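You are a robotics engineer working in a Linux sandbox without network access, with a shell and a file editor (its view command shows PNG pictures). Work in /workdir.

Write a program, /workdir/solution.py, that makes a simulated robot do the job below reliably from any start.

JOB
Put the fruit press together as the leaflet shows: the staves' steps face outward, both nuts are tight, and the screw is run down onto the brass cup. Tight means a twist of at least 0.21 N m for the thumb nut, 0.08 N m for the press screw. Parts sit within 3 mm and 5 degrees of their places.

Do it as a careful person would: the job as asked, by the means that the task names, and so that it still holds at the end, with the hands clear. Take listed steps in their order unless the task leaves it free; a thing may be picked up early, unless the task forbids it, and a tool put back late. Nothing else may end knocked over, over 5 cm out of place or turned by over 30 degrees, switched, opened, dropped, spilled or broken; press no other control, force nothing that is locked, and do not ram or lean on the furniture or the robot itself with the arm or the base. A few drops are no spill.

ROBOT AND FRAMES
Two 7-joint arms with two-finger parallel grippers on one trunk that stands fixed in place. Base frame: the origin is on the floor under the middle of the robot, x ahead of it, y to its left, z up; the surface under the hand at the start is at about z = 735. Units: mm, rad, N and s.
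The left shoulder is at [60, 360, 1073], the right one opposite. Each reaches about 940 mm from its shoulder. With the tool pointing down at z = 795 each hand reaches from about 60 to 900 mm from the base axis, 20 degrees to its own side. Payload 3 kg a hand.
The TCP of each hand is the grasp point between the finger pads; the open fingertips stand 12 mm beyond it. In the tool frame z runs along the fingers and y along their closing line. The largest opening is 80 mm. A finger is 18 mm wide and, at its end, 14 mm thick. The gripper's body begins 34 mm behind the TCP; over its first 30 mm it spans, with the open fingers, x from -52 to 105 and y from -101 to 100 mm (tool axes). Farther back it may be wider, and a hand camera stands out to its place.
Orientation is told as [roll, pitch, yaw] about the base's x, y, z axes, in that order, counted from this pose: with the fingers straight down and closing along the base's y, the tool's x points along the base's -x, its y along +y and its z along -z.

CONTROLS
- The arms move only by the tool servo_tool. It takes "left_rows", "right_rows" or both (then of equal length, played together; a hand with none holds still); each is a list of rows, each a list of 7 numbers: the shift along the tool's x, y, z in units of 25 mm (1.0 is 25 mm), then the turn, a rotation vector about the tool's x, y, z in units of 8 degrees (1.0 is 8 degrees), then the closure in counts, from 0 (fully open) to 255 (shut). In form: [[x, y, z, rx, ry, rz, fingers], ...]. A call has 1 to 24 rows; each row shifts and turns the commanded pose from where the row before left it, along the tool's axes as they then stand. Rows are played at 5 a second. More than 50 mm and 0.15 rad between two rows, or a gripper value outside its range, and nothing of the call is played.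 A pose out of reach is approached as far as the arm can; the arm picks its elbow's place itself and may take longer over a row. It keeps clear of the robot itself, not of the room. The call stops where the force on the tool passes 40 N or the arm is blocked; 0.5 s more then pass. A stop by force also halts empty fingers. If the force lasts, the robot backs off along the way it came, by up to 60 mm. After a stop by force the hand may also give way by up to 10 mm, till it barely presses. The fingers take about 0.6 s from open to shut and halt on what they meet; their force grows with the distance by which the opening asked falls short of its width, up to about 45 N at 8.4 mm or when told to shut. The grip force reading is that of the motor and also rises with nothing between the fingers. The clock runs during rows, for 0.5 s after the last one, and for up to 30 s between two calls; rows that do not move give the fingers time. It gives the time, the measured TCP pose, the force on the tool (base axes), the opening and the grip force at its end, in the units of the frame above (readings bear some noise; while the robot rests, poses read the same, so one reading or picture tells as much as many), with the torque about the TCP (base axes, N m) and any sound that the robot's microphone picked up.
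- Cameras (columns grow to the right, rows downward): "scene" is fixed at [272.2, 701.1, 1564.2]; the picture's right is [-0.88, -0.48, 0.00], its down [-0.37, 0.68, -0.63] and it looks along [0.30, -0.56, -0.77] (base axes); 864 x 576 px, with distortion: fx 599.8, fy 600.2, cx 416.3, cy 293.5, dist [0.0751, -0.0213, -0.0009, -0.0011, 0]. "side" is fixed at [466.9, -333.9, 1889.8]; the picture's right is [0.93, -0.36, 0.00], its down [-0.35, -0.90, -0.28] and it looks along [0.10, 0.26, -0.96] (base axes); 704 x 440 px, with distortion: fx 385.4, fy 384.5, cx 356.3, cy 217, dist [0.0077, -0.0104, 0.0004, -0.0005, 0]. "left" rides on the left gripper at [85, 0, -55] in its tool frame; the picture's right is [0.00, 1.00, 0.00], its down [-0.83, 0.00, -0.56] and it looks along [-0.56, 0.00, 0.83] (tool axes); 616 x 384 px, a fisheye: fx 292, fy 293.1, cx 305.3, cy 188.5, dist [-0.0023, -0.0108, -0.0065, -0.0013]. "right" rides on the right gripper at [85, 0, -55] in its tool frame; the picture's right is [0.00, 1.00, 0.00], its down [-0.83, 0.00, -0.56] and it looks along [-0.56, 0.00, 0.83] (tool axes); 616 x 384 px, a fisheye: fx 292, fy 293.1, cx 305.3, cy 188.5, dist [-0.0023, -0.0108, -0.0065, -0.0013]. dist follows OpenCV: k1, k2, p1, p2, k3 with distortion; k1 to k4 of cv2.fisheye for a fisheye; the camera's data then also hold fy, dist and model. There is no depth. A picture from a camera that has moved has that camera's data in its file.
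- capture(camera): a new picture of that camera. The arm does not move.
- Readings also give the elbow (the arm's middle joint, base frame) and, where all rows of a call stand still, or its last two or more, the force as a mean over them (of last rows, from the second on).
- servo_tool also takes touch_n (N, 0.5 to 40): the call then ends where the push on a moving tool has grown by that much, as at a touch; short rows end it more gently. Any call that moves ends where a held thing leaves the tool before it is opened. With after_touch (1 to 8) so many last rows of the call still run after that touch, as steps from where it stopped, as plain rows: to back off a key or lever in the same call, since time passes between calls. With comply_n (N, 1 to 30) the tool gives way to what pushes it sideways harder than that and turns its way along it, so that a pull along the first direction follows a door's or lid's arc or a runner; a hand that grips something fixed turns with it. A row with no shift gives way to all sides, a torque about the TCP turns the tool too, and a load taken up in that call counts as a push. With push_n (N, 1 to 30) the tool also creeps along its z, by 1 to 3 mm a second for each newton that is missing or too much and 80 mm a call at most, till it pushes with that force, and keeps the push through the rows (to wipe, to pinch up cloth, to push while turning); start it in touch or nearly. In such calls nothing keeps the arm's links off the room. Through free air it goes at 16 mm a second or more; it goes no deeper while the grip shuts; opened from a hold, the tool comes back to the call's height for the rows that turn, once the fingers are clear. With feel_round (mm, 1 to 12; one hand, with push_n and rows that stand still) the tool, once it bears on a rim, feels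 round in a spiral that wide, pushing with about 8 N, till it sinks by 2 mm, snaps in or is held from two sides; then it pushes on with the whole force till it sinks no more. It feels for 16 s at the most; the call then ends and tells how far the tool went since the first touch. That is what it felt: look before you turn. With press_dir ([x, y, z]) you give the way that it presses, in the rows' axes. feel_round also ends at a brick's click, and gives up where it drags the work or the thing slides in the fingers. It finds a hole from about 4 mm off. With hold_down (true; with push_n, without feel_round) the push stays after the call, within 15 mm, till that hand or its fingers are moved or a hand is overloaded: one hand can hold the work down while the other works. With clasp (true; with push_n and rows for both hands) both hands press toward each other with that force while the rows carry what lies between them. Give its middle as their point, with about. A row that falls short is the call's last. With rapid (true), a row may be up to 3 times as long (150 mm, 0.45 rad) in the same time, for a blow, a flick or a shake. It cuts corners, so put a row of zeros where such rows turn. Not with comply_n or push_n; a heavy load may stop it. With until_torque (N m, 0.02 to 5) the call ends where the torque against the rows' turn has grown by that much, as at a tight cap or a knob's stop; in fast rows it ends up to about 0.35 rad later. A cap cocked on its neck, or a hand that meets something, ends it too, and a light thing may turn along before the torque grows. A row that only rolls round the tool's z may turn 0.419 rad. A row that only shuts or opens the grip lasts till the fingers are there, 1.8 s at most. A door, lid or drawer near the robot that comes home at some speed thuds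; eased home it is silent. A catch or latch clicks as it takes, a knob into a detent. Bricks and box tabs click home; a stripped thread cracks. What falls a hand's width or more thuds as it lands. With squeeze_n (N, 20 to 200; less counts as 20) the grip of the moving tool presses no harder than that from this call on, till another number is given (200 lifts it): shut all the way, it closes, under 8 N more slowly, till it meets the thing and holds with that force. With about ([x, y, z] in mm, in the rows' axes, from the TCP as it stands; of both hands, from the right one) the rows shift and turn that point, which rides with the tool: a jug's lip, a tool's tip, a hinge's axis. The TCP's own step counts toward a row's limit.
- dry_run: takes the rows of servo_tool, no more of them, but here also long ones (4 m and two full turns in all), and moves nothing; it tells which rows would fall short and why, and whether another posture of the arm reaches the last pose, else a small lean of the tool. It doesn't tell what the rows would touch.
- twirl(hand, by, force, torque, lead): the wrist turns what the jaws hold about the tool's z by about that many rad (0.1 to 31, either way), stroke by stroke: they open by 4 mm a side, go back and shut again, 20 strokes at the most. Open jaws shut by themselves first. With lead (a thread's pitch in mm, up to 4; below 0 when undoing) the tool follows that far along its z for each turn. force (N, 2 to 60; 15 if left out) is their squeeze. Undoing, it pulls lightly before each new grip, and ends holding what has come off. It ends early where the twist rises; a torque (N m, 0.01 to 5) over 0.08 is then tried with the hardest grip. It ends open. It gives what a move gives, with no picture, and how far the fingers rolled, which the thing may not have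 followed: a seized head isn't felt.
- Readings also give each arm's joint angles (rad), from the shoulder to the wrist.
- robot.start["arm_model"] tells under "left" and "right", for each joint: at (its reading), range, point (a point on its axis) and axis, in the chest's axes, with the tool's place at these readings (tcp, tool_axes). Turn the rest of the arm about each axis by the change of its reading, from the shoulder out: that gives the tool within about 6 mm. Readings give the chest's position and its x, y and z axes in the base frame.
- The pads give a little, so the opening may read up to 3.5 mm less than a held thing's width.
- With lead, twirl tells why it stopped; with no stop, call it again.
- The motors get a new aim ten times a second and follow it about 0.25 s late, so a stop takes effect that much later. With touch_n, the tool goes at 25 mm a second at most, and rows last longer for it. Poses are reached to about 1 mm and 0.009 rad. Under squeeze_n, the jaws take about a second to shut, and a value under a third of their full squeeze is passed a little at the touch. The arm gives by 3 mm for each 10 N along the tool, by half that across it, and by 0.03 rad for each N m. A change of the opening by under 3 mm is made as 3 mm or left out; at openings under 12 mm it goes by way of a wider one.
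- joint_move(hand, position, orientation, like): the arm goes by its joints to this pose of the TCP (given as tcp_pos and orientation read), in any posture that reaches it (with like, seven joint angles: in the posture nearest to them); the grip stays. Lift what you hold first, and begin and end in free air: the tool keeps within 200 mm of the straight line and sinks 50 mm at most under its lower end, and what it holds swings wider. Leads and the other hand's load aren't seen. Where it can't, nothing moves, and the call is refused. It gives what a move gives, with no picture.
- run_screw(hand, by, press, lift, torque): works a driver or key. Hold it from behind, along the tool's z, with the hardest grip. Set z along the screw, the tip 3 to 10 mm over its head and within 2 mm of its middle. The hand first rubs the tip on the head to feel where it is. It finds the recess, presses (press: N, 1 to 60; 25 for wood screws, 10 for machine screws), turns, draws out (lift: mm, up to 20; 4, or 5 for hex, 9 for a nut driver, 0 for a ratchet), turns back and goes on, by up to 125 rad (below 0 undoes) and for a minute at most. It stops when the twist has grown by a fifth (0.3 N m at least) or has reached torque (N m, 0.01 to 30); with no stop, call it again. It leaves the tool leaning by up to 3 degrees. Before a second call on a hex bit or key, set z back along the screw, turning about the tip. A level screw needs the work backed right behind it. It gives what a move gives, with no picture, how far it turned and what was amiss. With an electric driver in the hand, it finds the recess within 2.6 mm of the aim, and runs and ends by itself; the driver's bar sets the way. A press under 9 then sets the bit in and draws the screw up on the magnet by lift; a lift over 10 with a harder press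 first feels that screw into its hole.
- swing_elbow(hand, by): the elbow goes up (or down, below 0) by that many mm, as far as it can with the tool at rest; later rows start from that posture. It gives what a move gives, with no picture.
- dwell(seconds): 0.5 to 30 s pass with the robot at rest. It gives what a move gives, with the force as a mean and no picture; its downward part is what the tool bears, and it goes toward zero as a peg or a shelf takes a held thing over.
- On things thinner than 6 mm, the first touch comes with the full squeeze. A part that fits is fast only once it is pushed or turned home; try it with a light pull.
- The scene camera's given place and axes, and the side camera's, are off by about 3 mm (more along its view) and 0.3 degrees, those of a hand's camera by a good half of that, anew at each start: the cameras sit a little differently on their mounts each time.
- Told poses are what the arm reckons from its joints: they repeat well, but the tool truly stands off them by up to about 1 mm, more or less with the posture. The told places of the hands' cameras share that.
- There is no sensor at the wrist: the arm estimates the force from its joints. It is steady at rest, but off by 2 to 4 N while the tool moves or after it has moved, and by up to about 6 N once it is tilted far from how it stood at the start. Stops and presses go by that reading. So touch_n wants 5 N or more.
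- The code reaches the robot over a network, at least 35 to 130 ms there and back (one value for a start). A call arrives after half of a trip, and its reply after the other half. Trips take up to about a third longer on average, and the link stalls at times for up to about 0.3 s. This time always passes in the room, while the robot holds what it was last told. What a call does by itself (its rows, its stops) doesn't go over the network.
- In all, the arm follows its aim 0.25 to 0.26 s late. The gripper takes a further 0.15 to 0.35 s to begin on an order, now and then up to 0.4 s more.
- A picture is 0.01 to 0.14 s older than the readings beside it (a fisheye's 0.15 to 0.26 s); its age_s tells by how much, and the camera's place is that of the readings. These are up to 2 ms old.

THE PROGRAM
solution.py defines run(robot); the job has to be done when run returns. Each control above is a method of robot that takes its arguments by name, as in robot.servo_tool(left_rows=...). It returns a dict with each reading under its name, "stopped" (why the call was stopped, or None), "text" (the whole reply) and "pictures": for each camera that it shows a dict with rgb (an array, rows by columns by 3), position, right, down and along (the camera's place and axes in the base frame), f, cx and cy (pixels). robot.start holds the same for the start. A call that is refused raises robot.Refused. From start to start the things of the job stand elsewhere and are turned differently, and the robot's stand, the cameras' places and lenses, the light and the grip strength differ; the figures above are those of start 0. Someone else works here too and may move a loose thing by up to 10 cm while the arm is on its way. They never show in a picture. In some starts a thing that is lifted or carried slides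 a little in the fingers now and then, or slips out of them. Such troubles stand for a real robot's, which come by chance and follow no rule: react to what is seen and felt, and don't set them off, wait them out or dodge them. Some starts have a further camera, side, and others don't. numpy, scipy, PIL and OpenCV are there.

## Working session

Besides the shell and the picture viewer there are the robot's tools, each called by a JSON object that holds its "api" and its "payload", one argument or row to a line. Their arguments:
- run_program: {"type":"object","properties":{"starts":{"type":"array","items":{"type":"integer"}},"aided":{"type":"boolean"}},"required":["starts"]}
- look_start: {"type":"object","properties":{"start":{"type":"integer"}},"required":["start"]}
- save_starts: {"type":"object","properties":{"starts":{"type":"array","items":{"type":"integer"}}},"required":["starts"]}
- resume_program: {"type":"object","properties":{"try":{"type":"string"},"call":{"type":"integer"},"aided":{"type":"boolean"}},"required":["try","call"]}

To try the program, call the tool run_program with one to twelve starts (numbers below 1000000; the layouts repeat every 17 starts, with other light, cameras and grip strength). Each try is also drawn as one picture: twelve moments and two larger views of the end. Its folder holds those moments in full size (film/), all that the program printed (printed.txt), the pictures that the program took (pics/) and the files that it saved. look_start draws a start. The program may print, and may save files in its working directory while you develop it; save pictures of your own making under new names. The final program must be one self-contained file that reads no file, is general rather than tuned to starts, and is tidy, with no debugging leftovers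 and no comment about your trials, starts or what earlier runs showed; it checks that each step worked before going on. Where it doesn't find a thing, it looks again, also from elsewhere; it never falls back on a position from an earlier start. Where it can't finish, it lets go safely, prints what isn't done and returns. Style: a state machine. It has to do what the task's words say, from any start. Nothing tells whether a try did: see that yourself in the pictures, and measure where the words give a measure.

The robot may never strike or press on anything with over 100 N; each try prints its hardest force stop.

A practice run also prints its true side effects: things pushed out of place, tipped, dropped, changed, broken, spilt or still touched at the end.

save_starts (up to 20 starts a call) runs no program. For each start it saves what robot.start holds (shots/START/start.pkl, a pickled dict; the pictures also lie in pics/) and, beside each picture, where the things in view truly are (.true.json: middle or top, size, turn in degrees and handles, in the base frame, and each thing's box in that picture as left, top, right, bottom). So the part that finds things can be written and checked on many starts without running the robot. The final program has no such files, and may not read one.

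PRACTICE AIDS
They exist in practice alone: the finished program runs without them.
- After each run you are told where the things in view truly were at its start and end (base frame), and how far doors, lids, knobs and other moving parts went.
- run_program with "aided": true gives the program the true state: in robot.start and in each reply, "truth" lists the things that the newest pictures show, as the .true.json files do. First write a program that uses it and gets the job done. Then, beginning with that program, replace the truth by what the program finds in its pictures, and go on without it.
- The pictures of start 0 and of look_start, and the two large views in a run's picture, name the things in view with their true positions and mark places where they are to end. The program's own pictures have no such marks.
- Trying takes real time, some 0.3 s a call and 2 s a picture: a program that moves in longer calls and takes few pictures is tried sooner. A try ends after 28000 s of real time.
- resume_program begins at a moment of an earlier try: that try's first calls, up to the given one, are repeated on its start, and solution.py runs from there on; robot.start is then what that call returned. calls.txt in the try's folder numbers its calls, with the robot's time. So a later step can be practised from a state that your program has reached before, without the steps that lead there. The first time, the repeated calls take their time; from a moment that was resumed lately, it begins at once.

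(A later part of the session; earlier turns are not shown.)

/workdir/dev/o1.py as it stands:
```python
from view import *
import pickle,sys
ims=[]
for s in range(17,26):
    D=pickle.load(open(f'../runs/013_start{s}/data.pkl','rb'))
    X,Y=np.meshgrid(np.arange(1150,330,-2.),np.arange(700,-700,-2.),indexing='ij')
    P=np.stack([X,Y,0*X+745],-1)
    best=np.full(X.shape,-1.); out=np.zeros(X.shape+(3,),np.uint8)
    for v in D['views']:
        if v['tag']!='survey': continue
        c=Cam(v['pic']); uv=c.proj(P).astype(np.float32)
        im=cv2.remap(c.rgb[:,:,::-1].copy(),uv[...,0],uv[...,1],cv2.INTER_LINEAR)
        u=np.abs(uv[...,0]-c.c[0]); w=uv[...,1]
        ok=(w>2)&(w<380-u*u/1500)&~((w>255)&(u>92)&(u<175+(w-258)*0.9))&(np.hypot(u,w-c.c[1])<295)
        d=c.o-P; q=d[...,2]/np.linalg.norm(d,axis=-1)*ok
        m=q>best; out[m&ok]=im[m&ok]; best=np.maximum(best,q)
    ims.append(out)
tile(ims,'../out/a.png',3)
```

View /workdir/out/a.png

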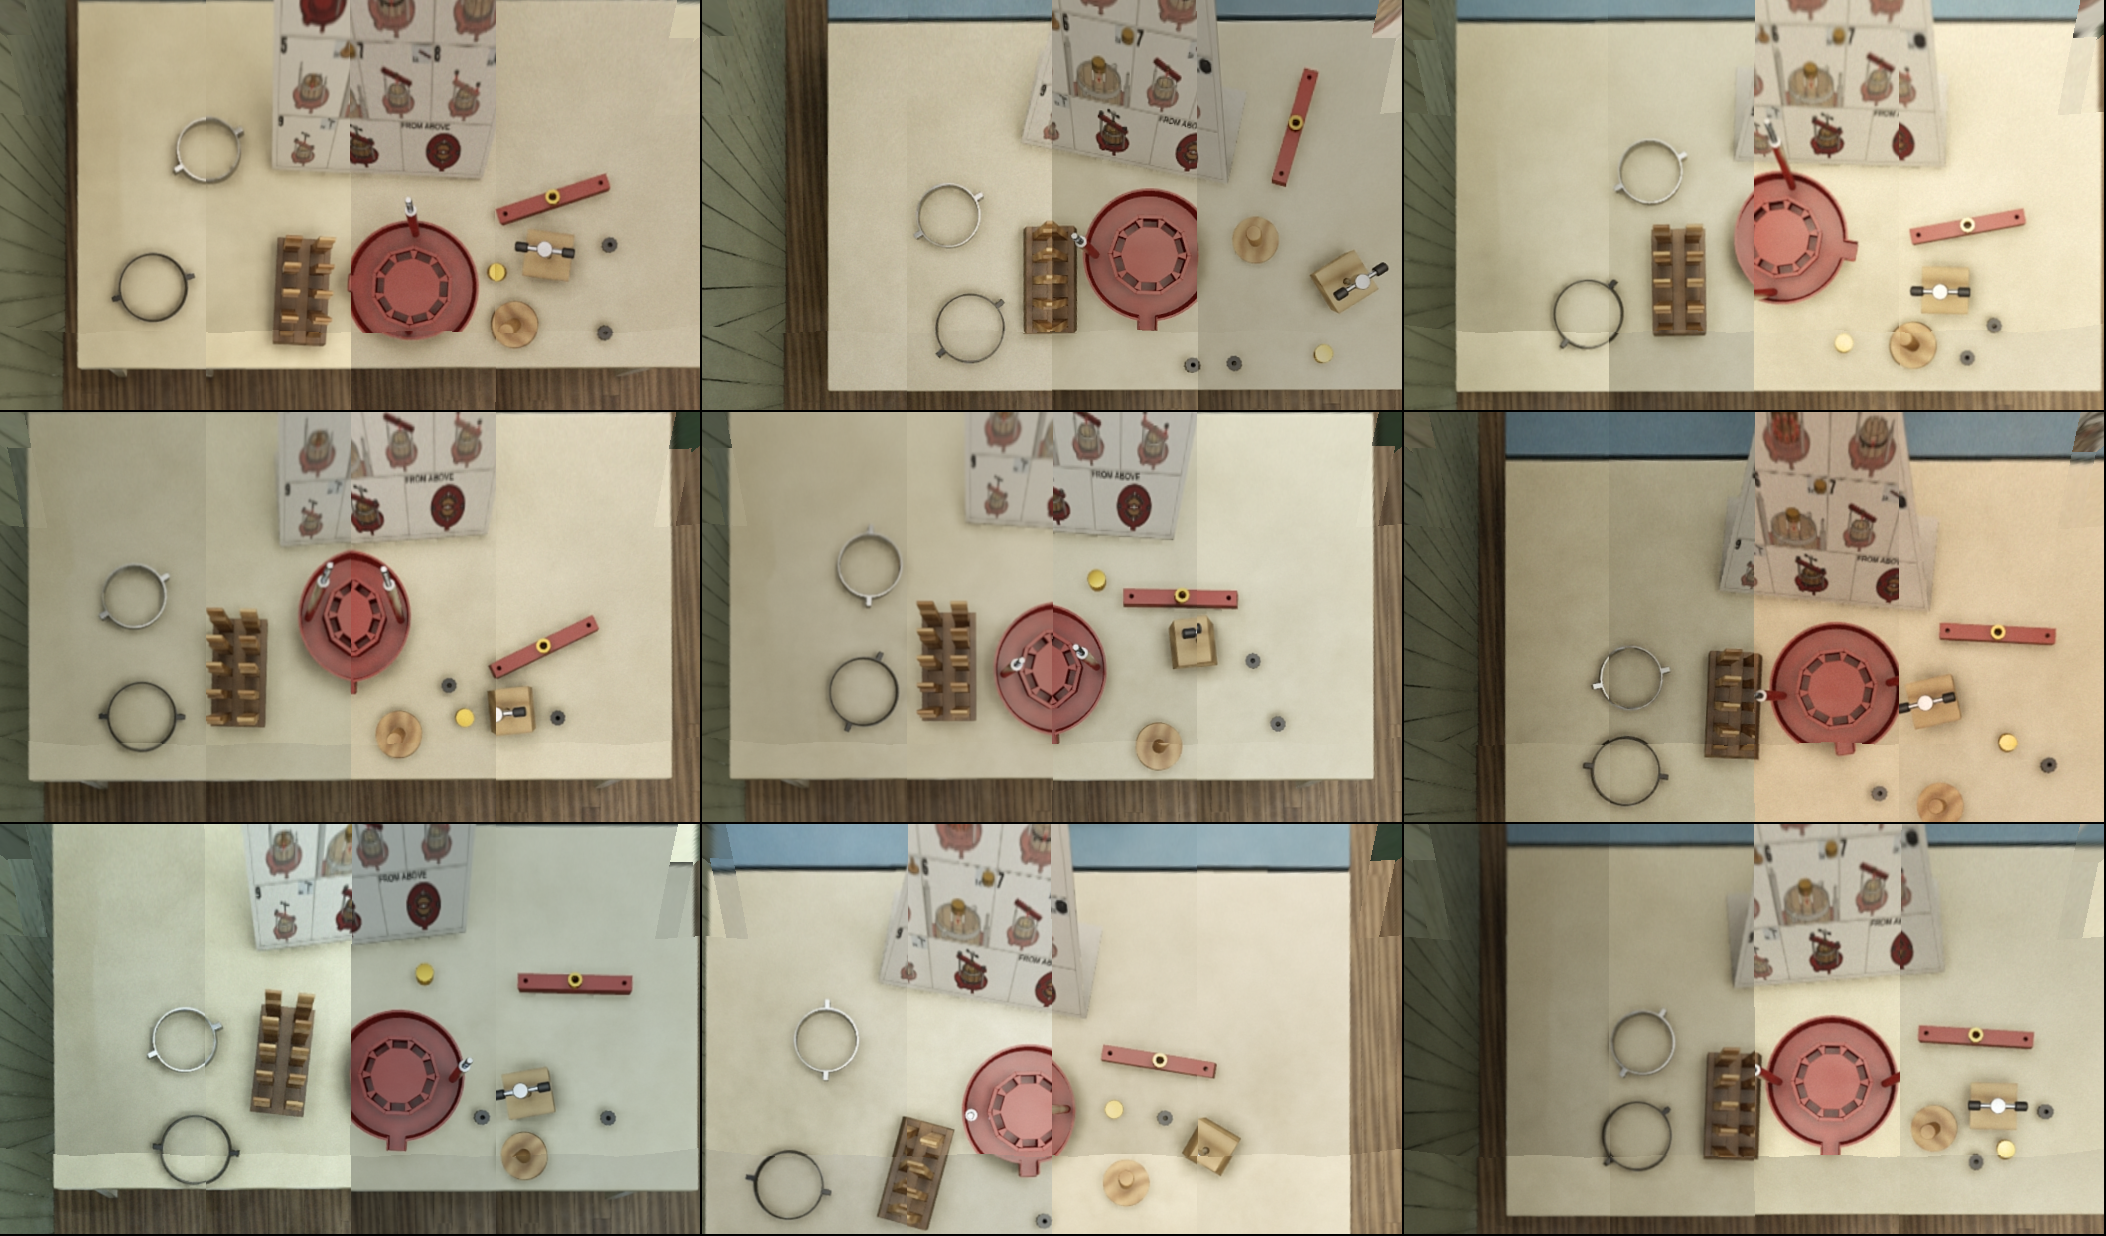

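{"api": "run_program", "payload": {
  "starts": [26,27,28,29,30,31,32,33],
  "aided": true
}}

```text
start 26: the program ran to its end; ended at 63 s after 36 calls; force stops 0; side effects: none; picture: runs/014_start26/film.png
truly, at the start (base frame, mm): press base middle [604.0, -22.0, 837.0], turned -91.0 degrees; stave middle [478.0, 274.0, 793.0], turned -102.0 degrees; stave middle [467.0, 223.0, 793.0], turned -102.0 degrees; stave middle [519.0, 265.0, 793.0], turned -102.0 degrees; stave middle [508.0, 214.0, 793.0], turned -102.0 degrees; stave middle [560.0, 256.0, 793.0], turned -102.0 degrees; stave middle [549.0, 205.0, 793.0], turned -102.0 degrees; stave middle [601.0, 247.0, 793.0], turned -102.0 degrees; stave middle [590.0, 196.0, 793.0], turned -102.0 degrees; stave middle [642.0, 238.0, 793.0], turned -102.0 degrees; stave middle [631.0, 187.0, 793.0], turned -102.0 degrees; wide hoop middle [570.0, 476.0, 743.0], turned -96.0 degrees; narrow hoop middle [846.0, 381.0, 743.0], turned -4.0 degrees; pressing plate middle [460.0, -234.0, 771.0], turned 40.0 degrees; thrust cup middle [447.0, -347.0, 743.0], turned -93.0 degrees; press beam middle [783.0, -114.0, 748.0], turned 98.0 degrees
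truly, at the end (base frame, mm): press base middle [604.0, -22.0, 837.0], turned -91.0 degrees; stave middle [478.0, 274.0, 793.0], turned -102.0 degrees; stave middle [467.0, 223.0, 793.0], turned -102.0 degrees; stave middle [519.0, 265.0, 793.0], turned -102.0 degrees; stave middle [508.0, 214.0, 793.0], turned -102.0 degrees; stave middle [560.0, 256.0, 793.0], turned -102.0 degrees; stave middle [549.0, 205.0, 793.0], turned -102.0 degrees; stave middle [601.0, 247.0, 793.0], turned -102.0 degrees; stave middle [590.0, 196.0, 793.0], turned -102.0 degrees; stave middle [642.0, 238.0, 793.0], turned -102.0 degrees; stave middle [631.0, 187.0, 793.0], turned -102.0 degrees; wide hoop middle [570.0, 476.0, 743.0], turned -96.0 degrees; narrow hoop middle [846.0, 381.0, 743.0], turned -4.0 degrees; pressing plate middle [460.0, -234.0, 771.0], turned 40.0 degrees; thrust cup middle [447.0, -347.0, 743.0], turned -93.0 degrees; press beam middle [783.0, -114.0, 748.0], turned 98.0 degrees
l  t 16.2 at [539.6  28.8 988.2] err [-0.8 -0.1  0.2] [-0.1  0.1 -0. ] F [-0.6, -0.3, 0.0] T [0.19, 0.12, 0.02] w 80.0 0.1
l  t 18.1 at [441.7  98.  988. ] err [0.1 1.  0. ] [ 0.1 -0.1 -0.1] F [0.2, -1.5, -0.1] T [0.16, 0.01, 0.13] w 80.0 0.1
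l  t 21.3 at [494.7 -10.3 988. ] err [-0.  -0.3  0. ] [ 0.2 -0.   0.1] F [-0.3, -0.6, 0.2] T [-0.04, 0.12, 0.13] w 49.0 0.0
l  t 26.6 at [560.7  84.7 988.1] err [ 0.2 -0.7  0.1] [ 0.1  0.1 -0. ] F [-1.2, -1.5, -0.1] T [0.26, 0.0, 0.01] w 30.0 0.0
l  t 30.1 at [589.5  -5.1 988. ] err [-0.3  0.1  0. ] [ 0.   0.3 -0. ] F [-1.3, -0.8, -0.4] T [0.23, 0.0, 0.18] w 16.9 0.0
r  t 39.1 at [537.8 -68.9 988.1] err [0.2 0.1 0.1] [ 0.   0.2 -0.2] F [-0.4, 3.4, -0.5] T [-0.35, -0.02, -0.07] w 80.0 0.1
r  t 41.0 at [ 435.1 -131.7  988. ] err [-0.1 -0.3  0. ] [-0.   0.  -0.1] F [-0.2, 2.8, -0.5] T [-0.27, -0.12, -0.03] w 80.0 0.1
r  t 44.2 at [ 554.8 -126.6  987.7] err [ 0.3 -0.  -0.3] [0. 0. 0.] F [-0.9, 1.0, -0.6] T [-0.21, -0.17, -0.04] w 49.0 0.0
r  t 49.5 at [494.3 -27.8 988.3] err [ 0.1 -0.2  0.3] [-0.1 -0.3  0.2] F [-0.1, 1.1, -0.2] T [-0.1, -0.13, -0.1] w 30.0 0.0
r  t 57.3 at [588.9 -37.4 987.3] err [ 0.   0.4 -0.7] [ 0.  -0.1  0.1] F [-1.7, 3.9, 2.2] T [-0.32, -0.09, -0.21] w 16.9 0.1

start 27: the program ran to its end; ended at 64 s after 37 calls; force stops 0; side effects: none; picture: runs/014_start27/film.png
truly, at the start (base frame, mm): press base middle [638.0, 68.0, 837.0], turned -89.0 degrees; stave middle [567.0, 292.0, 793.0], turned -89.0 degrees; stave middle [569.0, 240.0, 793.0], turned -89.0 degrees; stave middle [609.0, 293.0, 793.0], turned -89.0 degrees; stave middle [610.0, 241.0, 793.0], turned -89.0 degrees; stave middle [651.0, 294.0, 793.0], turned -89.0 degrees; stave middle [652.0, 242.0, 793.0], turned -89.0 degrees; stave middle [693.0, 295.0, 793.0], turned -89.0 degrees; stave middle [694.0, 243.0, 793.0], turned -89.0 degrees; stave middle [735.0, 296.0, 793.0], turned -89.0 degrees; stave middle [736.0, 244.0, 793.0], turned -89.0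 degrees; wide hoop middle [537.0, 462.0, 743.0], turned 1.0 degrees; narrow hoop middle [783.0, 443.0, 743.0], turned -76.0 degrees; pressing plate middle [605.0, -150.0, 771.0], turned 146.0 degrees; thrust cup middle [821.0, 20.0, 743.0], turned -36.0 degrees; press beam middle [841.0, -220.0, 748.0], turned -4.0 degrees
truly, at the end (base frame, mm): press base middle [638.0, 68.0, 837.0], turned -89.0 degrees; stave middle [567.0, 292.0, 793.0], turned -89.0 degrees; stave middle [569.0, 240.0, 793.0], turned -89.0 degrees; stave middle [609.0, 293.0, 793.0], turned -89.0 degrees; stave middle [610.0, 241.0, 793.0], turned -89.0 degrees; stave middle [651.0, 294.0, 793.0], turned -89.0 degrees; stave middle [652.0, 242.0, 793.0], turned -89.0 degrees; stave middle [693.0, 295.0, 793.0], turned -89.0 degrees; stave middle [694.0, 243.0, 793.0], turned -89.0 degrees; stave middle [735.0, 296.0, 793.0], turned -89.0 degrees; stave middle [736.0, 244.0, 793.0], turned -89.0 degrees; wide hoop middle [537.0, 462.0, 743.0], turned 1.0 degrees; narrow hoop middle [783.0, 443.0, 743.0], turned -76.0 degrees; pressing plate middle [605.0, -150.0, 771.0], turned 146.0 degrees; thrust cup middle [821.0, 20.0, 743.0], turned -36.0 degrees; press beam middle [841.0, -220.0, 748.0], turned -4.0 degrees
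l  t 16.3 at [567.6 108.4 988. ] err [-0.3  0.2  0. ] [ 0.2 -0.1  0.2] F [-0.5, -2.4, 1.3] T [0.2, -0.05, 0.01] w 80.0 0.0
l  t 18.1 at [460.5 162.4 988.1] err [0.1 0.9 0.1] [-0.2 -0.  -0.2] F [-0.6, -1.3, 0.6] T [0.16, -0.15, 0.13] w 80.0 0.1
l  t 21.4 at [528.4  63.5 988.2] err [0.2 0.4 0.2] [-0.1 -0.1  0.2] F [-0.4, 1.1, 1.8] T [-0.14, -0.06, 0.04] w 49.0 0.1
l  t 26.7 at [579.  166.5 988.3] err [-0.7 -0.5  0.3] [ 0.3  0.2 -0. ] F [0.5, -1.6, -0.2] T [0.11, 0.02, 0.06] w 30.0 0.0
l  t 30.2 at [621.6  80.8 988.3] err [-0.  -0.7  0.3] [-0.1  0.1  0.1] F [0.0, -0.4, -1.8] T [0.06, -0.14, -0.13] w 17.0 0.1
r  t 39.5 at [575.9  14.8 989.2] err [ 0.2 -0.4  1.2] [ 0.1  0.1 -0.1] F [0.9, 2.1, 0.4] T [-0.2, 0.04, 0.05] w 80.0 0.1
r  t 41.3 at [478.8 -55.9 988.5] err [ 0.1 -0.5  0.5] [ 0.1 -0.2 -0.3] F [3.0, 1.6, -0.5] T [-0.03, 0.21, 0.0] w 80.0 0.1
r  t 44.6 at [596.9 -40.6 987.9] err [-0.4  0.2 -0.1] [-0.2  0.2 -0. ] F [0.9, 0.8, 0.1] T [-0.19, 0.22, -0.17] w 49.0 0.1
r  t 49.9 at [529.3  53.7 987.9] err [ 0.2  0.7 -0.1] [ 0.  -0.2 -0.2] F [1.2, 1.0, 0.0] T [-0.14, 0.05, 0.07] w 30.0 0.1
r  t 57.8 at [623.6  50.3 988.2] err [-0.6 -0.2  0.2] [0.1 0.1 0.1] F [-1.8, 2.8, 0.4] T [-0.27, -0.35, -0.06] w 17.0 0.1

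start 28: the program ran to its end; ended at 64 s after 38 calls; force stops 0; side effects: none; picture: runs/014_start28/film.png
truly, at the start (base frame, mm): press base middle [516.0, 8.0, 837.0], turned -91.0 degrees; stave middle [406.0, 231.0, 793.0], turned -90.0 degrees; stave middle [406.0, 179.0, 793.0], turned -90.0 degrees; stave middle [448.0, 231.0, 793.0], turned -90.0 degrees; stave middle [448.0, 179.0, 793.0], turned -90.0 degrees; stave middle [490.0, 231.0, 793.0], turned -90.0 degrees; stave middle [490.0, 179.0, 793.0], turned -90.0 degrees; stave middle [532.0, 231.0, 793.0], turned -90.0 degrees; stave middle [532.0, 179.0, 793.0], turned -90.0 degrees; stave middle [574.0, 231.0, 793.0], turned -90.0 degrees; stave middle [574.0, 179.0, 793.0], turned -90.0 degrees; wide hoop middle [438.0, 417.0, 743.0], turned -28.0 degrees; narrow hoop middle [753.0, 314.0, 743.0], turned -120.0 degrees; pressing plate middle [378.0, -210.0, 771.0], turned 169.0 degrees; thrust cup middle [551.0, -192.0, 743.0], turned 103.0 degrees; press beam middle [684.0, -289.0, 748.0], turned 93.0 degrees
truly, at the end (base frame, mm): press base middle [516.0, 8.0, 837.0], turned -91.0 degrees; stave middle [406.0, 231.0, 793.0], turned -90.0 degrees; stave middle [406.0, 179.0, 793.0], turned -90.0 degrees; stave middle [448.0, 231.0, 793.0], turned -90.0 degrees; stave middle [448.0, 179.0, 793.0], turned -90.0 degrees; stave middle [490.0, 231.0, 793.0], turned -90.0 degrees; stave middle [490.0, 179.0, 793.0], turned -90.0 degrees; stave middle [532.0, 231.0, 793.0], turned -90.0 degrees; stave middle [532.0, 179.0, 793.0], turned -90.0 degrees; stave middle [574.0, 231.0, 793.0], turned -90.0 degrees; stave middle [574.0, 179.0, 793.0], turned -90.0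 degrees; wide hoop middle [438.0, 417.0, 743.0], turned -28.0 degrees; narrow hoop middle [753.0, 314.0, 743.0], turned -120.0 degrees; pressing plate middle [378.0, -210.0, 771.0], turned 169.0 degrees; thrust cup middle [551.0, -192.0, 743.0], turned 103.0 degrees; press beam middle [684.0, -289.0, 748.0], turned 93.0 degrees
l  t 15.9 at [454.3  62.1 988.2] err [-0.4  0.1  0.2] [-0.2 -0.  -0.1] F [-1.8, 1.4, 0.5] T [-0.24, -0.06, 0.05] w 80.0 0.0
l  t 17.8 at [359.1 134.1 988. ] err [ 0.2 -0.2  0. ] [0.  0.2 0.1] F [0.5, 1.4, 1.8] T [-0.28, 0.29, -0.12] w 80.0 0.1
l  t 21.0 at [407.7  25.6 988. ] err [0.3 0.5 0. ] [-0.1 -0.1 -0.2] F [-0.8, 0.6, -0.2] T [-0.09, 0.02, 0.0] w 49.0 0.1
l  t 26.3 at [476.9 117.3 988.3] err [-0.3 -0.4  0.3] [ 0.1 -0.2 -0.1] F [-1.4, -1.4, -0.5] T [-0.01, -0.03, 0.02] w 30.0 0.1
l  t 29.7 at [502.2  25.8 988.6] err [-0.4 -0.1  0.6] [0.2 0.  0.3] F [0.3, 1.5, 0.4] T [-0.38, 0.28, -0.11] w 17.0 0.1
r  t 39.5 at [455.4 -48.8 988.5] err [-0.4 -0.9  0.5] [ 0.1  0.1 -0. ] F [-0.5, -0.1, 1.1] T [-0.02, -0.14, 0.1] w 80.0 0.1
r  t 41.4 at [ 361.9 -122.4  987.7] err [ 0.3 -0.2 -0.3] [-0.1 -0.1 -0. ] F [0.4, 0.3, 1.1] T [0.03, 0.16, 0.23] w 80.0 0.1
r  t 44.6 at [ 479.2 -102.6  988.2] err [-0.3  0.4  0.2] [0.2 0.1 0.1] F [-1.4, 0.1, 0.9] T [-0.12, -0.17, 0.07] w 49.0 0.0
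r  t 49.9 at [408.  -11.8 988.2] err [0.3 0.2 0.2] [-0.2 -0.1  0.2] F [0.6, 0.0, 0.8] T [-0.01, 0.06, 0.19] w 30.0 0.1
r  t 57.8 at [503.4 -11.  988. ] err [ 0.5 -0.2  0. ] [0.3 0.1 0.3] F [0.5, 1.3, 1.7] T [-0.21, 0.2, 0.03] w 17.0 0.2

start 29: the program ran to its end; ended at 63 s after 37 calls; force stops 0; side effects: none; picture: runs/014_start29/film.png
truly, at the start (base frame, mm): press base middle [654.0, -160.0, 837.0], turned 169.0 degrees; stave middle [572.0, 128.0, 793.0], turned -93.0 degrees; stave middle [570.0, 76.0, 793.0], turned -93.0 degrees; stave middle [614.0, 126.0, 793.0], turned -93.0 degrees; stave middle [612.0, 74.0, 793.0], turned -93.0 degrees; stave middle [656.0, 124.0, 793.0], turned -93.0 degrees; stave middle [654.0, 72.0, 793.0], turned -93.0 degrees; stave middle [698.0, 122.0, 793.0], turned -93.0 degrees; stave middle [696.0, 71.0, 793.0], turned -93.0 degrees; stave middle [740.0, 121.0, 793.0], turned -93.0 degrees; stave middle [738.0, 69.0, 793.0], turned -93.0 degrees; wide hoop middle [555.0, 310.0, 743.0], turned 65.0 degrees; narrow hoop middle [889.0, 227.0, 743.0], turned 125.0 degrees; pressing plate middle [552.0, -494.0, 771.0], turned 74.0 degrees; thrust cup middle [470.0, -130.0, 743.0], turned -108.0 degrees; press beam middle [838.0, -214.0, 748.0], turned -84.0 degrees
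truly, at the end (base frame, mm): press base middle [654.0, -160.0, 837.0], turned 169.0 degrees; stave middle [572.0, 128.0, 793.0], turned -93.0 degrees; stave middle [570.0, 76.0, 793.0], turned -93.0 degrees; stave middle [614.0, 126.0, 793.0], turned -93.0 degrees; stave middle [612.0, 74.0, 793.0], turned -93.0 degrees; stave middle [656.0, 124.0, 793.0], turned -93.0 degrees; stave middle [654.0, 72.0, 793.0], turned -93.0 degrees; stave middle [698.0, 122.0, 793.0], turned -93.0 degrees; stave middle [696.0, 71.0, 793.0], turned -93.0 degrees; stave middle [740.0, 121.0, 793.0], turned -93.0 degrees; stave middle [738.0, 69.0, 793.0], turned -93.0 degrees; wide hoop middle [555.0, 310.0, 743.0], turned 65.0 degrees; narrow hoop middle [889.0, 227.0, 743.0], turned 125.0 degrees; pressing plate middle [552.0, -494.0, 771.0], turned 74.0 degrees; thrust cup middle [470.0, -130.0, 743.0], turned -108.0 degrees; press beam middle [838.0, -214.0, 748.0], turned -84.0 degrees
l  t 16.8 at [ 584.6 -109.9  988. ] err [-0.4  0.4  0. ] [-0.1 -0.1 -0.1] F [-1.4, -1.7, -1.8] T [0.2, -0.08, -0.04] w 80.0 0.1
l  t 18.6 at [495.4 -30.  987.9] err [-0.2  0.2 -0.1] [ 0.2  0.  -0.1] F [-2.1, 0.4, -0.3] T [-0.01, -0.19, 0.09] w 80.0 0.2
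l  t 21.9 at [ 534.4 -142.4  987.8] err [-0.3  0.7 -0.2] [-0.1  0.1 -0.3] F [-1.5, -2.3, -0.8] T [0.21, -0.19, 0.01] w 48.9 0.0
l  t 27.1 at [612.  -56.7 987.5] err [-0.1  0.  -0.5] [-0.1  0.2  0.1] F [-0.3, -2.0, -1.3] T [0.16, -0.14, -0.02] w 30.0 0.0
l  t 30.5 at [ 629.7 -150.3  988.3] err [ 0.  -0.   0.3] [-0.1  0.   0.1] F [-0.6, -0.2, -1.0] T [0.11, -0.17, -0.06] w 17.0 0.0
r  t 39.9 at [ 565.4 -198.2  988.2] err [-0.9 -0.4  0.2] [0.  0.3 0.1] F [-1.0, -1.2, 1.5] T [0.13, -0.01, 0.01] w 80.0 0.1
r  t 41.7 at [ 452.2 -234.6  987.7] err [ 0.2 -0.2 -0.3] [ 0.2 -0.1  0.1] F [-0.6, -1.9, 0.9] T [0.0, -0.01, 0.1] w 80.0 0.0
r  t 44.9 at [ 568.8 -257.7  988.2] err [-0.4  0.   0.2] [ 0.1  0.1 -0.2] F [-0.9, 0.3, 0.4] T [-0.15, 0.01, 0.04] w 48.9 0.1
r  t 50.1 at [ 534.2 -147.7  988. ] err [ 0.4 -0.4  0. ] [-0.1 -0.2  0.1] F [-1.8, -0.9, 1.0] T [0.0, -0.27, 0.04] w 30.0 0.1
r  t 57.9 at [ 623.8 -179.6  988.3] err [ 0.4 -0.1  0.3] [-0.1  0.  -0.2] F [-0.6, -0.8, 0.7] T [-0.13, 0.04, 0.04] w 17.0 0.1

start 30: the program ran to its end; ended at 64 s after 37 calls; force stops 0; side effects: none; picture: runs/014_start30/film.png
truly, at the start (base frame, mm): press base middle [494.0, -49.0, 837.0], turned -85.0 degrees; stave middle [426.0, 183.0, 793.0], turned -89.0 degrees; stave middle [427.0, 131.0, 793.0], turned -89.0 degrees; stave middle [468.0, 184.0, 793.0], turned -89.0 degrees; stave middle [469.0, 132.0, 793.0], turned -89.0 degrees; stave middle [510.0, 184.0, 793.0], turned -89.0 degrees; stave middle [511.0, 132.0, 793.0], turned -89.0 degrees; stave middle [551.0, 185.0, 793.0], turned -89.0 degrees; stave middle [553.0, 133.0, 793.0], turned -89.0 degrees; stave middle [593.0, 186.0, 793.0], turned -89.0 degrees; stave middle [595.0, 134.0,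 793.0], turned -89.0 degrees; wide hoop middle [460.0, 310.0, 743.0], turned 171.0 degrees; narrow hoop middle [791.0, 334.0, 743.0], turned -44.0 degrees; pressing plate middle [421.0, -270.0, 771.0], turned 177.0 degrees; thrust cup middle [692.0, -239.0, 743.0], turned -116.0 degrees; press beam middle [710.0, -414.0, 748.0], turned -112.0 degrees
truly, at the end (base frame, mm): press base middle [494.0, -49.0, 837.0], turned -85.0 degrees; stave middle [426.0, 183.0, 793.0], turned -89.0 degrees; stave middle [427.0, 131.0, 793.0], turned -89.0 degrees; stave middle [468.0, 184.0, 793.0], turned -89.0 degrees; stave middle [469.0, 132.0, 793.0], turned -89.0 degrees; stave middle [510.0, 184.0, 793.0], turned -89.0 degrees; stave middle [511.0, 132.0, 793.0], turned -89.0 degrees; stave middle [551.0, 185.0, 793.0], turned -89.0 degrees; stave middle [553.0, 133.0, 793.0], turned -89.0 degrees; stave middle [593.0, 186.0, 793.0], turned -89.0 degrees; stave middle [595.0, 134.0, 793.0], turned -89.0 degrees; wide hoop middle [460.0, 310.0, 743.0], turned 171.0 degrees; narrow hoop middle [791.0, 334.0, 743.0], turned -44.0 degrees; pressing plate middle [421.0, -270.0, 771.0], turned 177.0 degrees; thrust cup middle [692.0, -239.0, 743.0], turned -116.0 degrees; press beam middle [710.0, -414.0, 748.0], turned -112.0 degrees
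l  t 15.7 at [437.5  13.4 988. ] err [-0.7  0.6  0. ] [ 0.2  0.1 -0. ] F [1.4, 1.2, 0.9] T [-0.16, 0.18, 0.05] w 80.0 0.0
l  t 17.5 at [349.6  94.6 987.5] err [-0.2  0.7 -0.5] [-0.2 -0.2 -0. ] F [-1.5, -0.4, -0.3] T [-0.09, -0.01, 0.18] w 80.0 0.0
l  t 20.8 at [388.  -19.5 988.6] err [ 0.5 -0.1  0.6] [ 0.1 -0.1 -0.1] F [1.2, 0.3, 1.1] T [-0.07, 0.17, 0.11] w 49.0 0.1
l  t 26.0 at [465.4  65.4 988.2] err [-0.5 -0.6  0.2] [-0.1  0.2 -0.1] F [0.5, 0.4, 0.0] T [-0.21, 0.07, -0.01] w 29.9 0.0
l  t 29.5 at [483.  -28.1 988.5] err [ 0.6 -0.3  0.5] [-0.2 -0.2  0.1] F [-0.3, 2.1, 0.8] T [-0.23, 0.03, 0.03] w 17.1 0.0
r  t 39.1 at [ 430.3 -100.2  987.8] err [-0.5 -0.4 -0.2] [0.2 0.  0.1] F [-0.7, 0.3, 0.6] T [-0.06, -0.09, -0.09] w 80.0 0.0
r  t 42.7 at [ 332.7 -169.1  988.2] err [ 0.1 -0.4  0.2] [ 0.1 -0.1  0.2] F [0.0, -1.4, 0.1] T [0.22, -0.1, -0.04] w 80.0 0.0
r  t 45.9 at [ 451.7 -156.8  988.2] err [ 0.3 -0.7  0.2] [-0.1 -0.1 -0.1] F [-1.2, 0.3, -0.1] T [-0.02, -0.18, -0.04] w 49.0 0.1
r  t 51.2 at [384.7 -61.6 987.9] err [-0.1 -0.3 -0.1] [-0.1  0.2 -0.1] F [-1.0, -1.4, 1.7] T [0.19, -0.19, -0.06] w 29.9 0.0
r  t 59.0 at [479.7 -65.2 987.8] err [-0.2  0.1 -0.2] [-0.   0.1  0. ] F [0.3, -1.4, -1.1] T [0.11, -0.02, -0.01] w 17.1 0.1

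start 31: the program ran to its end; ended at 64 s after 37 calls; force stops 0; side effects: none; picture: runs/014_start31/film.png
truly, at the start (base frame, mm): press base middle [648.0, -95.0, 837.0], turned -87.0 degrees; stave middle [581.0, 124.0, 793.0], turned -89.0 degrees; stave middle [582.0, 72.0, 793.0], turned -89.0 degrees; stave middle [623.0, 125.0, 793.0], turned -89.0 degrees; stave middle [624.0, 73.0, 793.0], turned -89.0 degrees; stave middle [665.0, 125.0, 793.0], turned -89.0 degrees; stave middle [666.0, 73.0, 793.0], turned -89.0 degrees; stave middle [707.0, 126.0, 793.0], turned -89.0 degrees; stave middle [708.0, 74.0, 793.0], turned -89.0 degrees; stave middle [749.0, 127.0, 793.0], turned -89.0 degrees; stave middle [750.0, 75.0, 793.0], turned -89.0 degrees; wide hoop middle [531.0, 318.0, 743.0], turned 72.0 degrees; narrow hoop middle [770.0, 262.0, 743.0], turned -5.0 degrees; pressing plate middle [516.0, -301.0, 771.0], turned -2.0 degrees; thrust cup middle [471.0, -86.0, 743.0], turned -43.0 degrees; press beam middle [794.0, -369.0, 748.0], turned -105.0 degrees
truly, at the end (base frame, mm): press base middle [648.0, -95.0, 837.0], turned -87.0 degrees; stave middle [581.0, 124.0, 793.0], turned -89.0 degrees; stave middle [582.0, 72.0, 793.0], turned -89.0 degrees; stave middle [623.0, 125.0, 793.0], turned -89.0 degrees; stave middle [624.0, 73.0, 793.0], turned -89.0 degrees; stave middle [665.0, 125.0, 793.0], turned -89.0 degrees; stave middle [666.0, 73.0, 793.0], turned -89.0 degrees; stave middle [707.0, 126.0, 793.0], turned -89.0 degrees; stave middle [708.0, 74.0, 793.0], turned -89.0 degrees; stave middle [749.0, 127.0, 793.0], turned -89.0 degrees; stave middle [750.0, 75.0, 793.0], turned -89.0 degrees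; wide hoop middle [531.0, 318.0, 743.0], turned 72.0 degrees; narrow hoop middle [770.0, 262.0, 743.0], turned -5.0 degrees; pressing plate middle [516.0, -301.0, 771.0], turned -2.0 degrees; thrust cup middle [471.0, -86.0, 743.0], turned -43.0 degrees; press beam middle [794.0, -369.0, 748.0], turned -105.0 degrees
l  t 16.5 at [586.8 -39.6 987.6] err [-0.   0.4 -0.4] [ 0.  0. -0.] F [0.8, 1.3, 1.0] T [-0.24, 0.13, -0.11] w 80.0 0.1
l  t 18.4 at [491.1  32.3 987.4] err [-0.1 -0.2 -0.6] [ 0.1 -0.1 -0.1] F [-0.7, 0.7, -0.6] T [-0.18, -0.11, -0.09] w 80.0 0.0
l  t 21.6 at [539.9 -77.  988.2] err [ 0.5 -0.2  0.2] [0.  0.2 0. ] F [0.8, 0.3, -1.0] T [-0.07, 0.15, -0.1] w 49.0 0.1
l  t 26.9 at [609.8  15.3 988.1] err [ 0.3 -0.2  0.1] [ 0.1 -0.2 -0.1] F [-0.5, -0.4, 0.8] T [-0.1, 0.03, -0.03] w 30.0 0.1
l  t 30.4 at [634.2 -76.4 988. ] err [-0.4 -0.1  0. ] [0.  0.3 0.1] F [-0.6, -0.6, 1.0] T [0.03, 0.1, -0.11] w 17.0 0.0
r  t 40.1 at [ 575.9 -130.9  987.6] err [-0.3  0.1 -0.4] [-0.1  0.  -0. ] F [-1.0, -0.1, -0.2] T [-0.04, -0.06, -0.05] w 80.0 0.1
r  t 42.0 at [ 466.4 -180.   988.2] err [-0.1 -0.4  0.2] [-0.1 -0.  -0.1] F [-0.1, 0.5, -0.7] T [-0.09, 0.0, -0.08] w 80.0 0.0
r  t 45.2 at [ 585.6 -189.8  988.1] err [0.1 0.4 0.1] [ 0.1 -0.1  0.2] F [-1.4, 0.4, -0.4] T [-0.03, -0.22, -0.03] w 49.0 0.0
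r  t 50.5 at [538.3 -84.6 988.5] err [-0.2 -0.3  0.5] [0.2 0.2 0.2] F [0.4, 0.6, -0.2] T [-0.18, 0.09, 0.05] w 30.0 0.1
r  t 58.4 at [ 630.5 -106.4  987.9] err [-0.6  0.2 -0.1] [-0.  -0.1 -0. ] F [-1.7, 0.1, 0.7] T [-0.06, -0.14, -0.09] w 17.0 0.0

start 32: the program ran to its end; ended at 67 s after 38 calls; force stops 0; side effects: none; picture: runs/014_start32/film.png
truly, at the start (base frame, mm): press base middle [438.0, -50.0, 837.0], turned -90.0 degrees; stave middle [382.0, 172.0, 793.0], turned -86.0 degrees; stave middle [385.0, 120.0, 793.0], turned -86.0 degrees; stave middle [424.0, 174.0, 793.0], turned -86.0 degrees; stave middle [427.0, 122.0, 793.0], turned -86.0 degrees; stave middle [466.0, 177.0, 793.0], turned -86.0 degrees; stave middle [469.0, 125.0, 793.0], turned -86.0 degrees; stave middle [508.0, 180.0, 793.0], turned -86.0 degrees; stave middle [511.0, 128.0, 793.0], turned -86.0 degrees; stave middle [549.0, 182.0, 793.0], turned -86.0 degrees; stave middle [553.0, 130.0, 793.0], turned -86.0 degrees; wide hoop middle [355.0, 368.0, 743.0], turned 160.0 degrees; narrow hoop middle [627.0, 328.0, 743.0], turned -167.0 degrees; pressing plate middle [342.0, -258.0, 771.0], turned -94.0 degrees; thrust cup middle [475.0, -512.0, 743.0], turned -126.0 degrees; press beam middle [578.0, -339.0, 748.0], turned -77.0 degrees
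truly, at the end (base frame, mm): press base middle [438.0, -50.0, 837.0], turned -90.0 degrees; stave middle [382.0, 172.0, 793.0], turned -86.0 degrees; stave middle [385.0, 120.0, 793.0], turned -86.0 degrees; stave middle [424.0, 174.0, 793.0], turned -86.0 degrees; stave middle [427.0, 122.0, 793.0], turned -86.0 degrees; stave middle [466.0, 177.0, 793.0], turned -86.0 degrees; stave middle [469.0, 125.0, 793.0], turned -86.0 degrees; stave middle [508.0, 180.0, 793.0], turned -86.0 degrees; stave middle [511.0, 128.0, 793.0], turned -86.0 degrees; stave middle [549.0, 182.0, 793.0], turned -86.0 degrees; stave middle [553.0, 130.0, 793.0], turned -86.0 degrees; wide hoop middle [355.0, 368.0, 743.0], turned 160.0 degrees; narrow hoop middle [627.0, 328.0, 743.0], turned -167.0 degrees; pressing plate middle [342.0, -258.0, 771.0], turned -94.0 degrees; thrust cup middle [475.0, -512.0, 743.0], turned -126.0 degrees; press beam middle [578.0, -339.0, 748.0], turned -77.0 degrees
l  t 16.3 at [386.6  14.5 988.3] err [ 0.  -0.8  0.3] [-0.1 -0.1  0. ] F [-0.9, -0.3, 0.2] T [0.21, 0.06, 0.05] w 80.0 0.1
l  t 18.2 at [303.9 102.8 987.7] err [-0.2  0.4 -0.3] [-0.1 -0.1 -0. ] F [-1.7, -2.2, 1.7] T [0.33, -0.01, 0.12] w 80.0 0.1
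l  t 21.5 at [334.  -13.  988.4] err [0.2 0.3 0.4] [0.1 0.1 0.1] F [-0.6, -0.1, 0.2] T [-0.12, 0.03, 0.01] w 49.0 0.1
l  t 26.8 at [417.4  66.5 988.5] err [-0.6  0.   0.5] [0.1 0.2 0.2] F [-0.2, 0.1, 0.9] T [-0.07, 0.25, -0.15] w 30.0 0.0
l  t 30.3 at [427.2 -28.5 987.8] err [-0.7 -0.3 -0.2] [ 0.1  0.  -0.1] F [-0.2, -1.0, 1.7] T [0.21, 0.26, -0.13] w 17.0 0.1
r  t 40.1 at [ 378.  -106.9  987.8] err [-0.2 -0.8 -0.2] [ 0.2  0.1 -0.1] F [0.1, -0.9, 0.9] T [-0.09, -0.02, 0.12] w 80.0 0.1
r  t 43.8 at [ 293.5 -174.5  989.3] err [9.1 6.5 1.3] [-1.2  1.4  0.2] F [0.6, 0.4, -0.1] T [-0.05, 0.1, 0.11] w 80.0 0.0
r  t 47.1 at [ 405.7 -157.7  986.4] err [ 3.5  3.4 -1.6] [-0.6  0.9 -0.2] F [0.2, -0.1, 0.5] T [-0.09, 0.01, 0.09] w 49.0 0.0
r  t 52.4 at [331.2 -69.7 986. ] err [ 1.3  0.8 -2. ] [-0.6  0.6  0. ] F [-0.9, -0.9, -0.2] T [0.24, -0.12, 0.12] w 30.0 0.2
r  t 60.3 at [425.6 -67.7 987. ] err [ 0.5  1.  -1. ] [-0.4  0.3 -0.1] F [-0.6, 1.0, -0.6] T [-0.28, -0.02, -0.03] w 17.0 0.1

start 33: the program ran to its end; ended at 65 s after 37 calls; force stops 0; side effects: none; picture: runs/014_start33/film.png
truly, at the start (base frame, mm): press base middle [583.0, -85.0, 837.0], turned -88.0 degrees; stave middle [440.0, 151.0, 793.0], turned -89.0 degrees; stave middle [441.0, 99.0, 793.0], turned -89.0 degrees; stave middle [482.0, 152.0, 793.0], turned -89.0 degrees; stave middle [483.0, 100.0, 793.0], turned -89.0 degrees; stave middle [524.0, 153.0, 793.0], turned -89.0 degrees; stave middle [525.0, 101.0, 793.0], turned -89.0 degrees; stave middle [566.0, 153.0, 793.0], turned -89.0 degrees; stave middle [567.0, 101.0, 793.0], turned -89.0 degrees; stave middle [608.0, 154.0, 793.0], turned -89.0 degrees; stave middle [609.0, 102.0, 793.0], turned -89.0 degrees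; wide hoop middle [409.0, 309.0, 743.0], turned 14.0 degrees; narrow hoop middle [757.0, 260.0, 743.0], turned 39.0 degrees; pressing plate middle [506.0, -310.0, 771.0], turned 51.0 degrees; thrust cup middle [365.0, -198.0, 743.0], turned 160.0 degrees; press beam middle [757.0, -449.0, 748.0], turned 51.0 degrees
truly, at the end (base frame, mm): press base middle [583.0, -85.0, 837.0], turned -88.0 degrees; stave middle [440.0, 151.0, 793.0], turned -89.0 degrees; stave middle [441.0, 99.0, 793.0], turned -89.0 degrees; stave middle [482.0, 152.0, 793.0], turned -89.0 degrees; stave middle [483.0, 100.0, 793.0], turned -89.0 degrees; stave middle [524.0, 153.0, 793.0], turned -89.0 degrees; stave middle [525.0, 101.0, 793.0], turned -89.0 degrees; stave middle [566.0, 153.0, 793.0], turned -89.0 degrees; stave middle [567.0, 101.0, 793.0], turned -89.0 degrees; stave middle [608.0, 154.0, 793.0], turned -89.0 degrees; stave middle [609.0, 102.0, 793.0], turned -89.0 degrees; wide hoop middle [409.0, 309.0, 743.0], turned 14.0 degrees; narrow hoop middle [757.0, 260.0, 743.0], turned 39.0 degrees; pressing plate middle [506.0, -310.0, 771.0], turned 51.0 degrees; thrust cup middle [365.0, -198.0, 743.0], turned 160.0 degrees; press beam middle [757.0, -449.0, 748.0], turned 51.0 degrees
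l  t 16.9 at [524.8 -26.5 989.2] err [0.4 0.5 1.2] [ 0.  -0.2  0.2] F [-0.7, 0.6, -0.1] T [-0.09, 0.12, -0.03] w 79.9 0.1
l  t 18.9 at [432.2  50.  988.1] err [0.  0.2 0.1] [-0.1 -0.1 -0. ] F [0.2, 0.4, 0.9] T [-0.05, 0.08, 0.1] w 79.9 0.0
l  t 22.4 at [475.3 -61.5 988. ] err [-0.   0.1  0. ] [ 0.1 -0.1 -0.1] F [-0.3, 0.6, 0.1] T [-0.18, 0.07, -0.09] w 48.8 0.2
l  t 27.7 at [549.3  26.9 988. ] err [-0.2 -0.5  0. ] [0.2 0.1 0.1] F [-0.3, 1.4, 0.4] T [-0.22, -0.02, 0.11] w 30.0 0.1
l  t 31.3 at [570.  -65.1 988.3] err [-0.4  0.3  0.3] [-0.2 -0.1 -0.3] F [0.1, 0.7, 0.5] T [-0.08, 0.21, -0.07] w 17.2 0.2
r  t 41.2 at [ 513.2 -126.4  987.7] err [-0.3 -0.5 -0.3] [-0.  -0.2  0. ] F [-0.3, -1.4, 0.2] T [0.14, 0.0, 0.15] w 79.9 0.1
r  t 43.1 at [ 406.6 -181.2  988.1] err [-0.3 -0.2  0.1] [0.1 0.2 0.1] F [2.7, 1.8, 0.0] T [-0.19, 0.23, 0.09] w 79.9 0.1
r  t 46.5 at [ 526.2 -184.3  988.3] err [-0.1  0.2  0.3] [ 0.  -0.1  0.1] F [1.8, 0.5, -0.5] T [-0.04, 0.17, -0.03] w 48.8 0.1
r  t 51.8 at [473.3 -81.7 988.1] err [ 0.2 -0.2  0.1] [-0.1 -0.1  0.1] F [2.8, 0.9, -1.4] T [-0.08, 0.3, 0.04] w 30.0 0.0
r  t 59.8 at [567.4 -98.4 988.1] err [ 0.6 -0.   0.1] [-0. -0.  0.] F [0.2, 1.5, -0.7] T [-0.18, -0.01, -0.15] w 17.2 0.0
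```

```bash
cd /workdir/dev && sed -i "s/range(17,26)/range(26,34)/; s/013_start/014_start/; s/np.arange(1150,330,-2.)/np.arange(1100,250,-2.)/" o1.py && python3 o1.py; sed -n 1,200p ../runs/014_start32/calls.txt | cut -c1-260 | sed -n 24,34p
```

```text
24 35.8 s servo_tool
25 36.8 s servo_tool
26 40.1 s servo_tool
27 40.2 s capture
28 43.8 s servo_tool
29 43.9 s capture
30 47.1 s servo_tool
31 47.2 s capture
32 52.4 s servo_tool
33 52.5 s capture
34 57.9 s servo_tool
```

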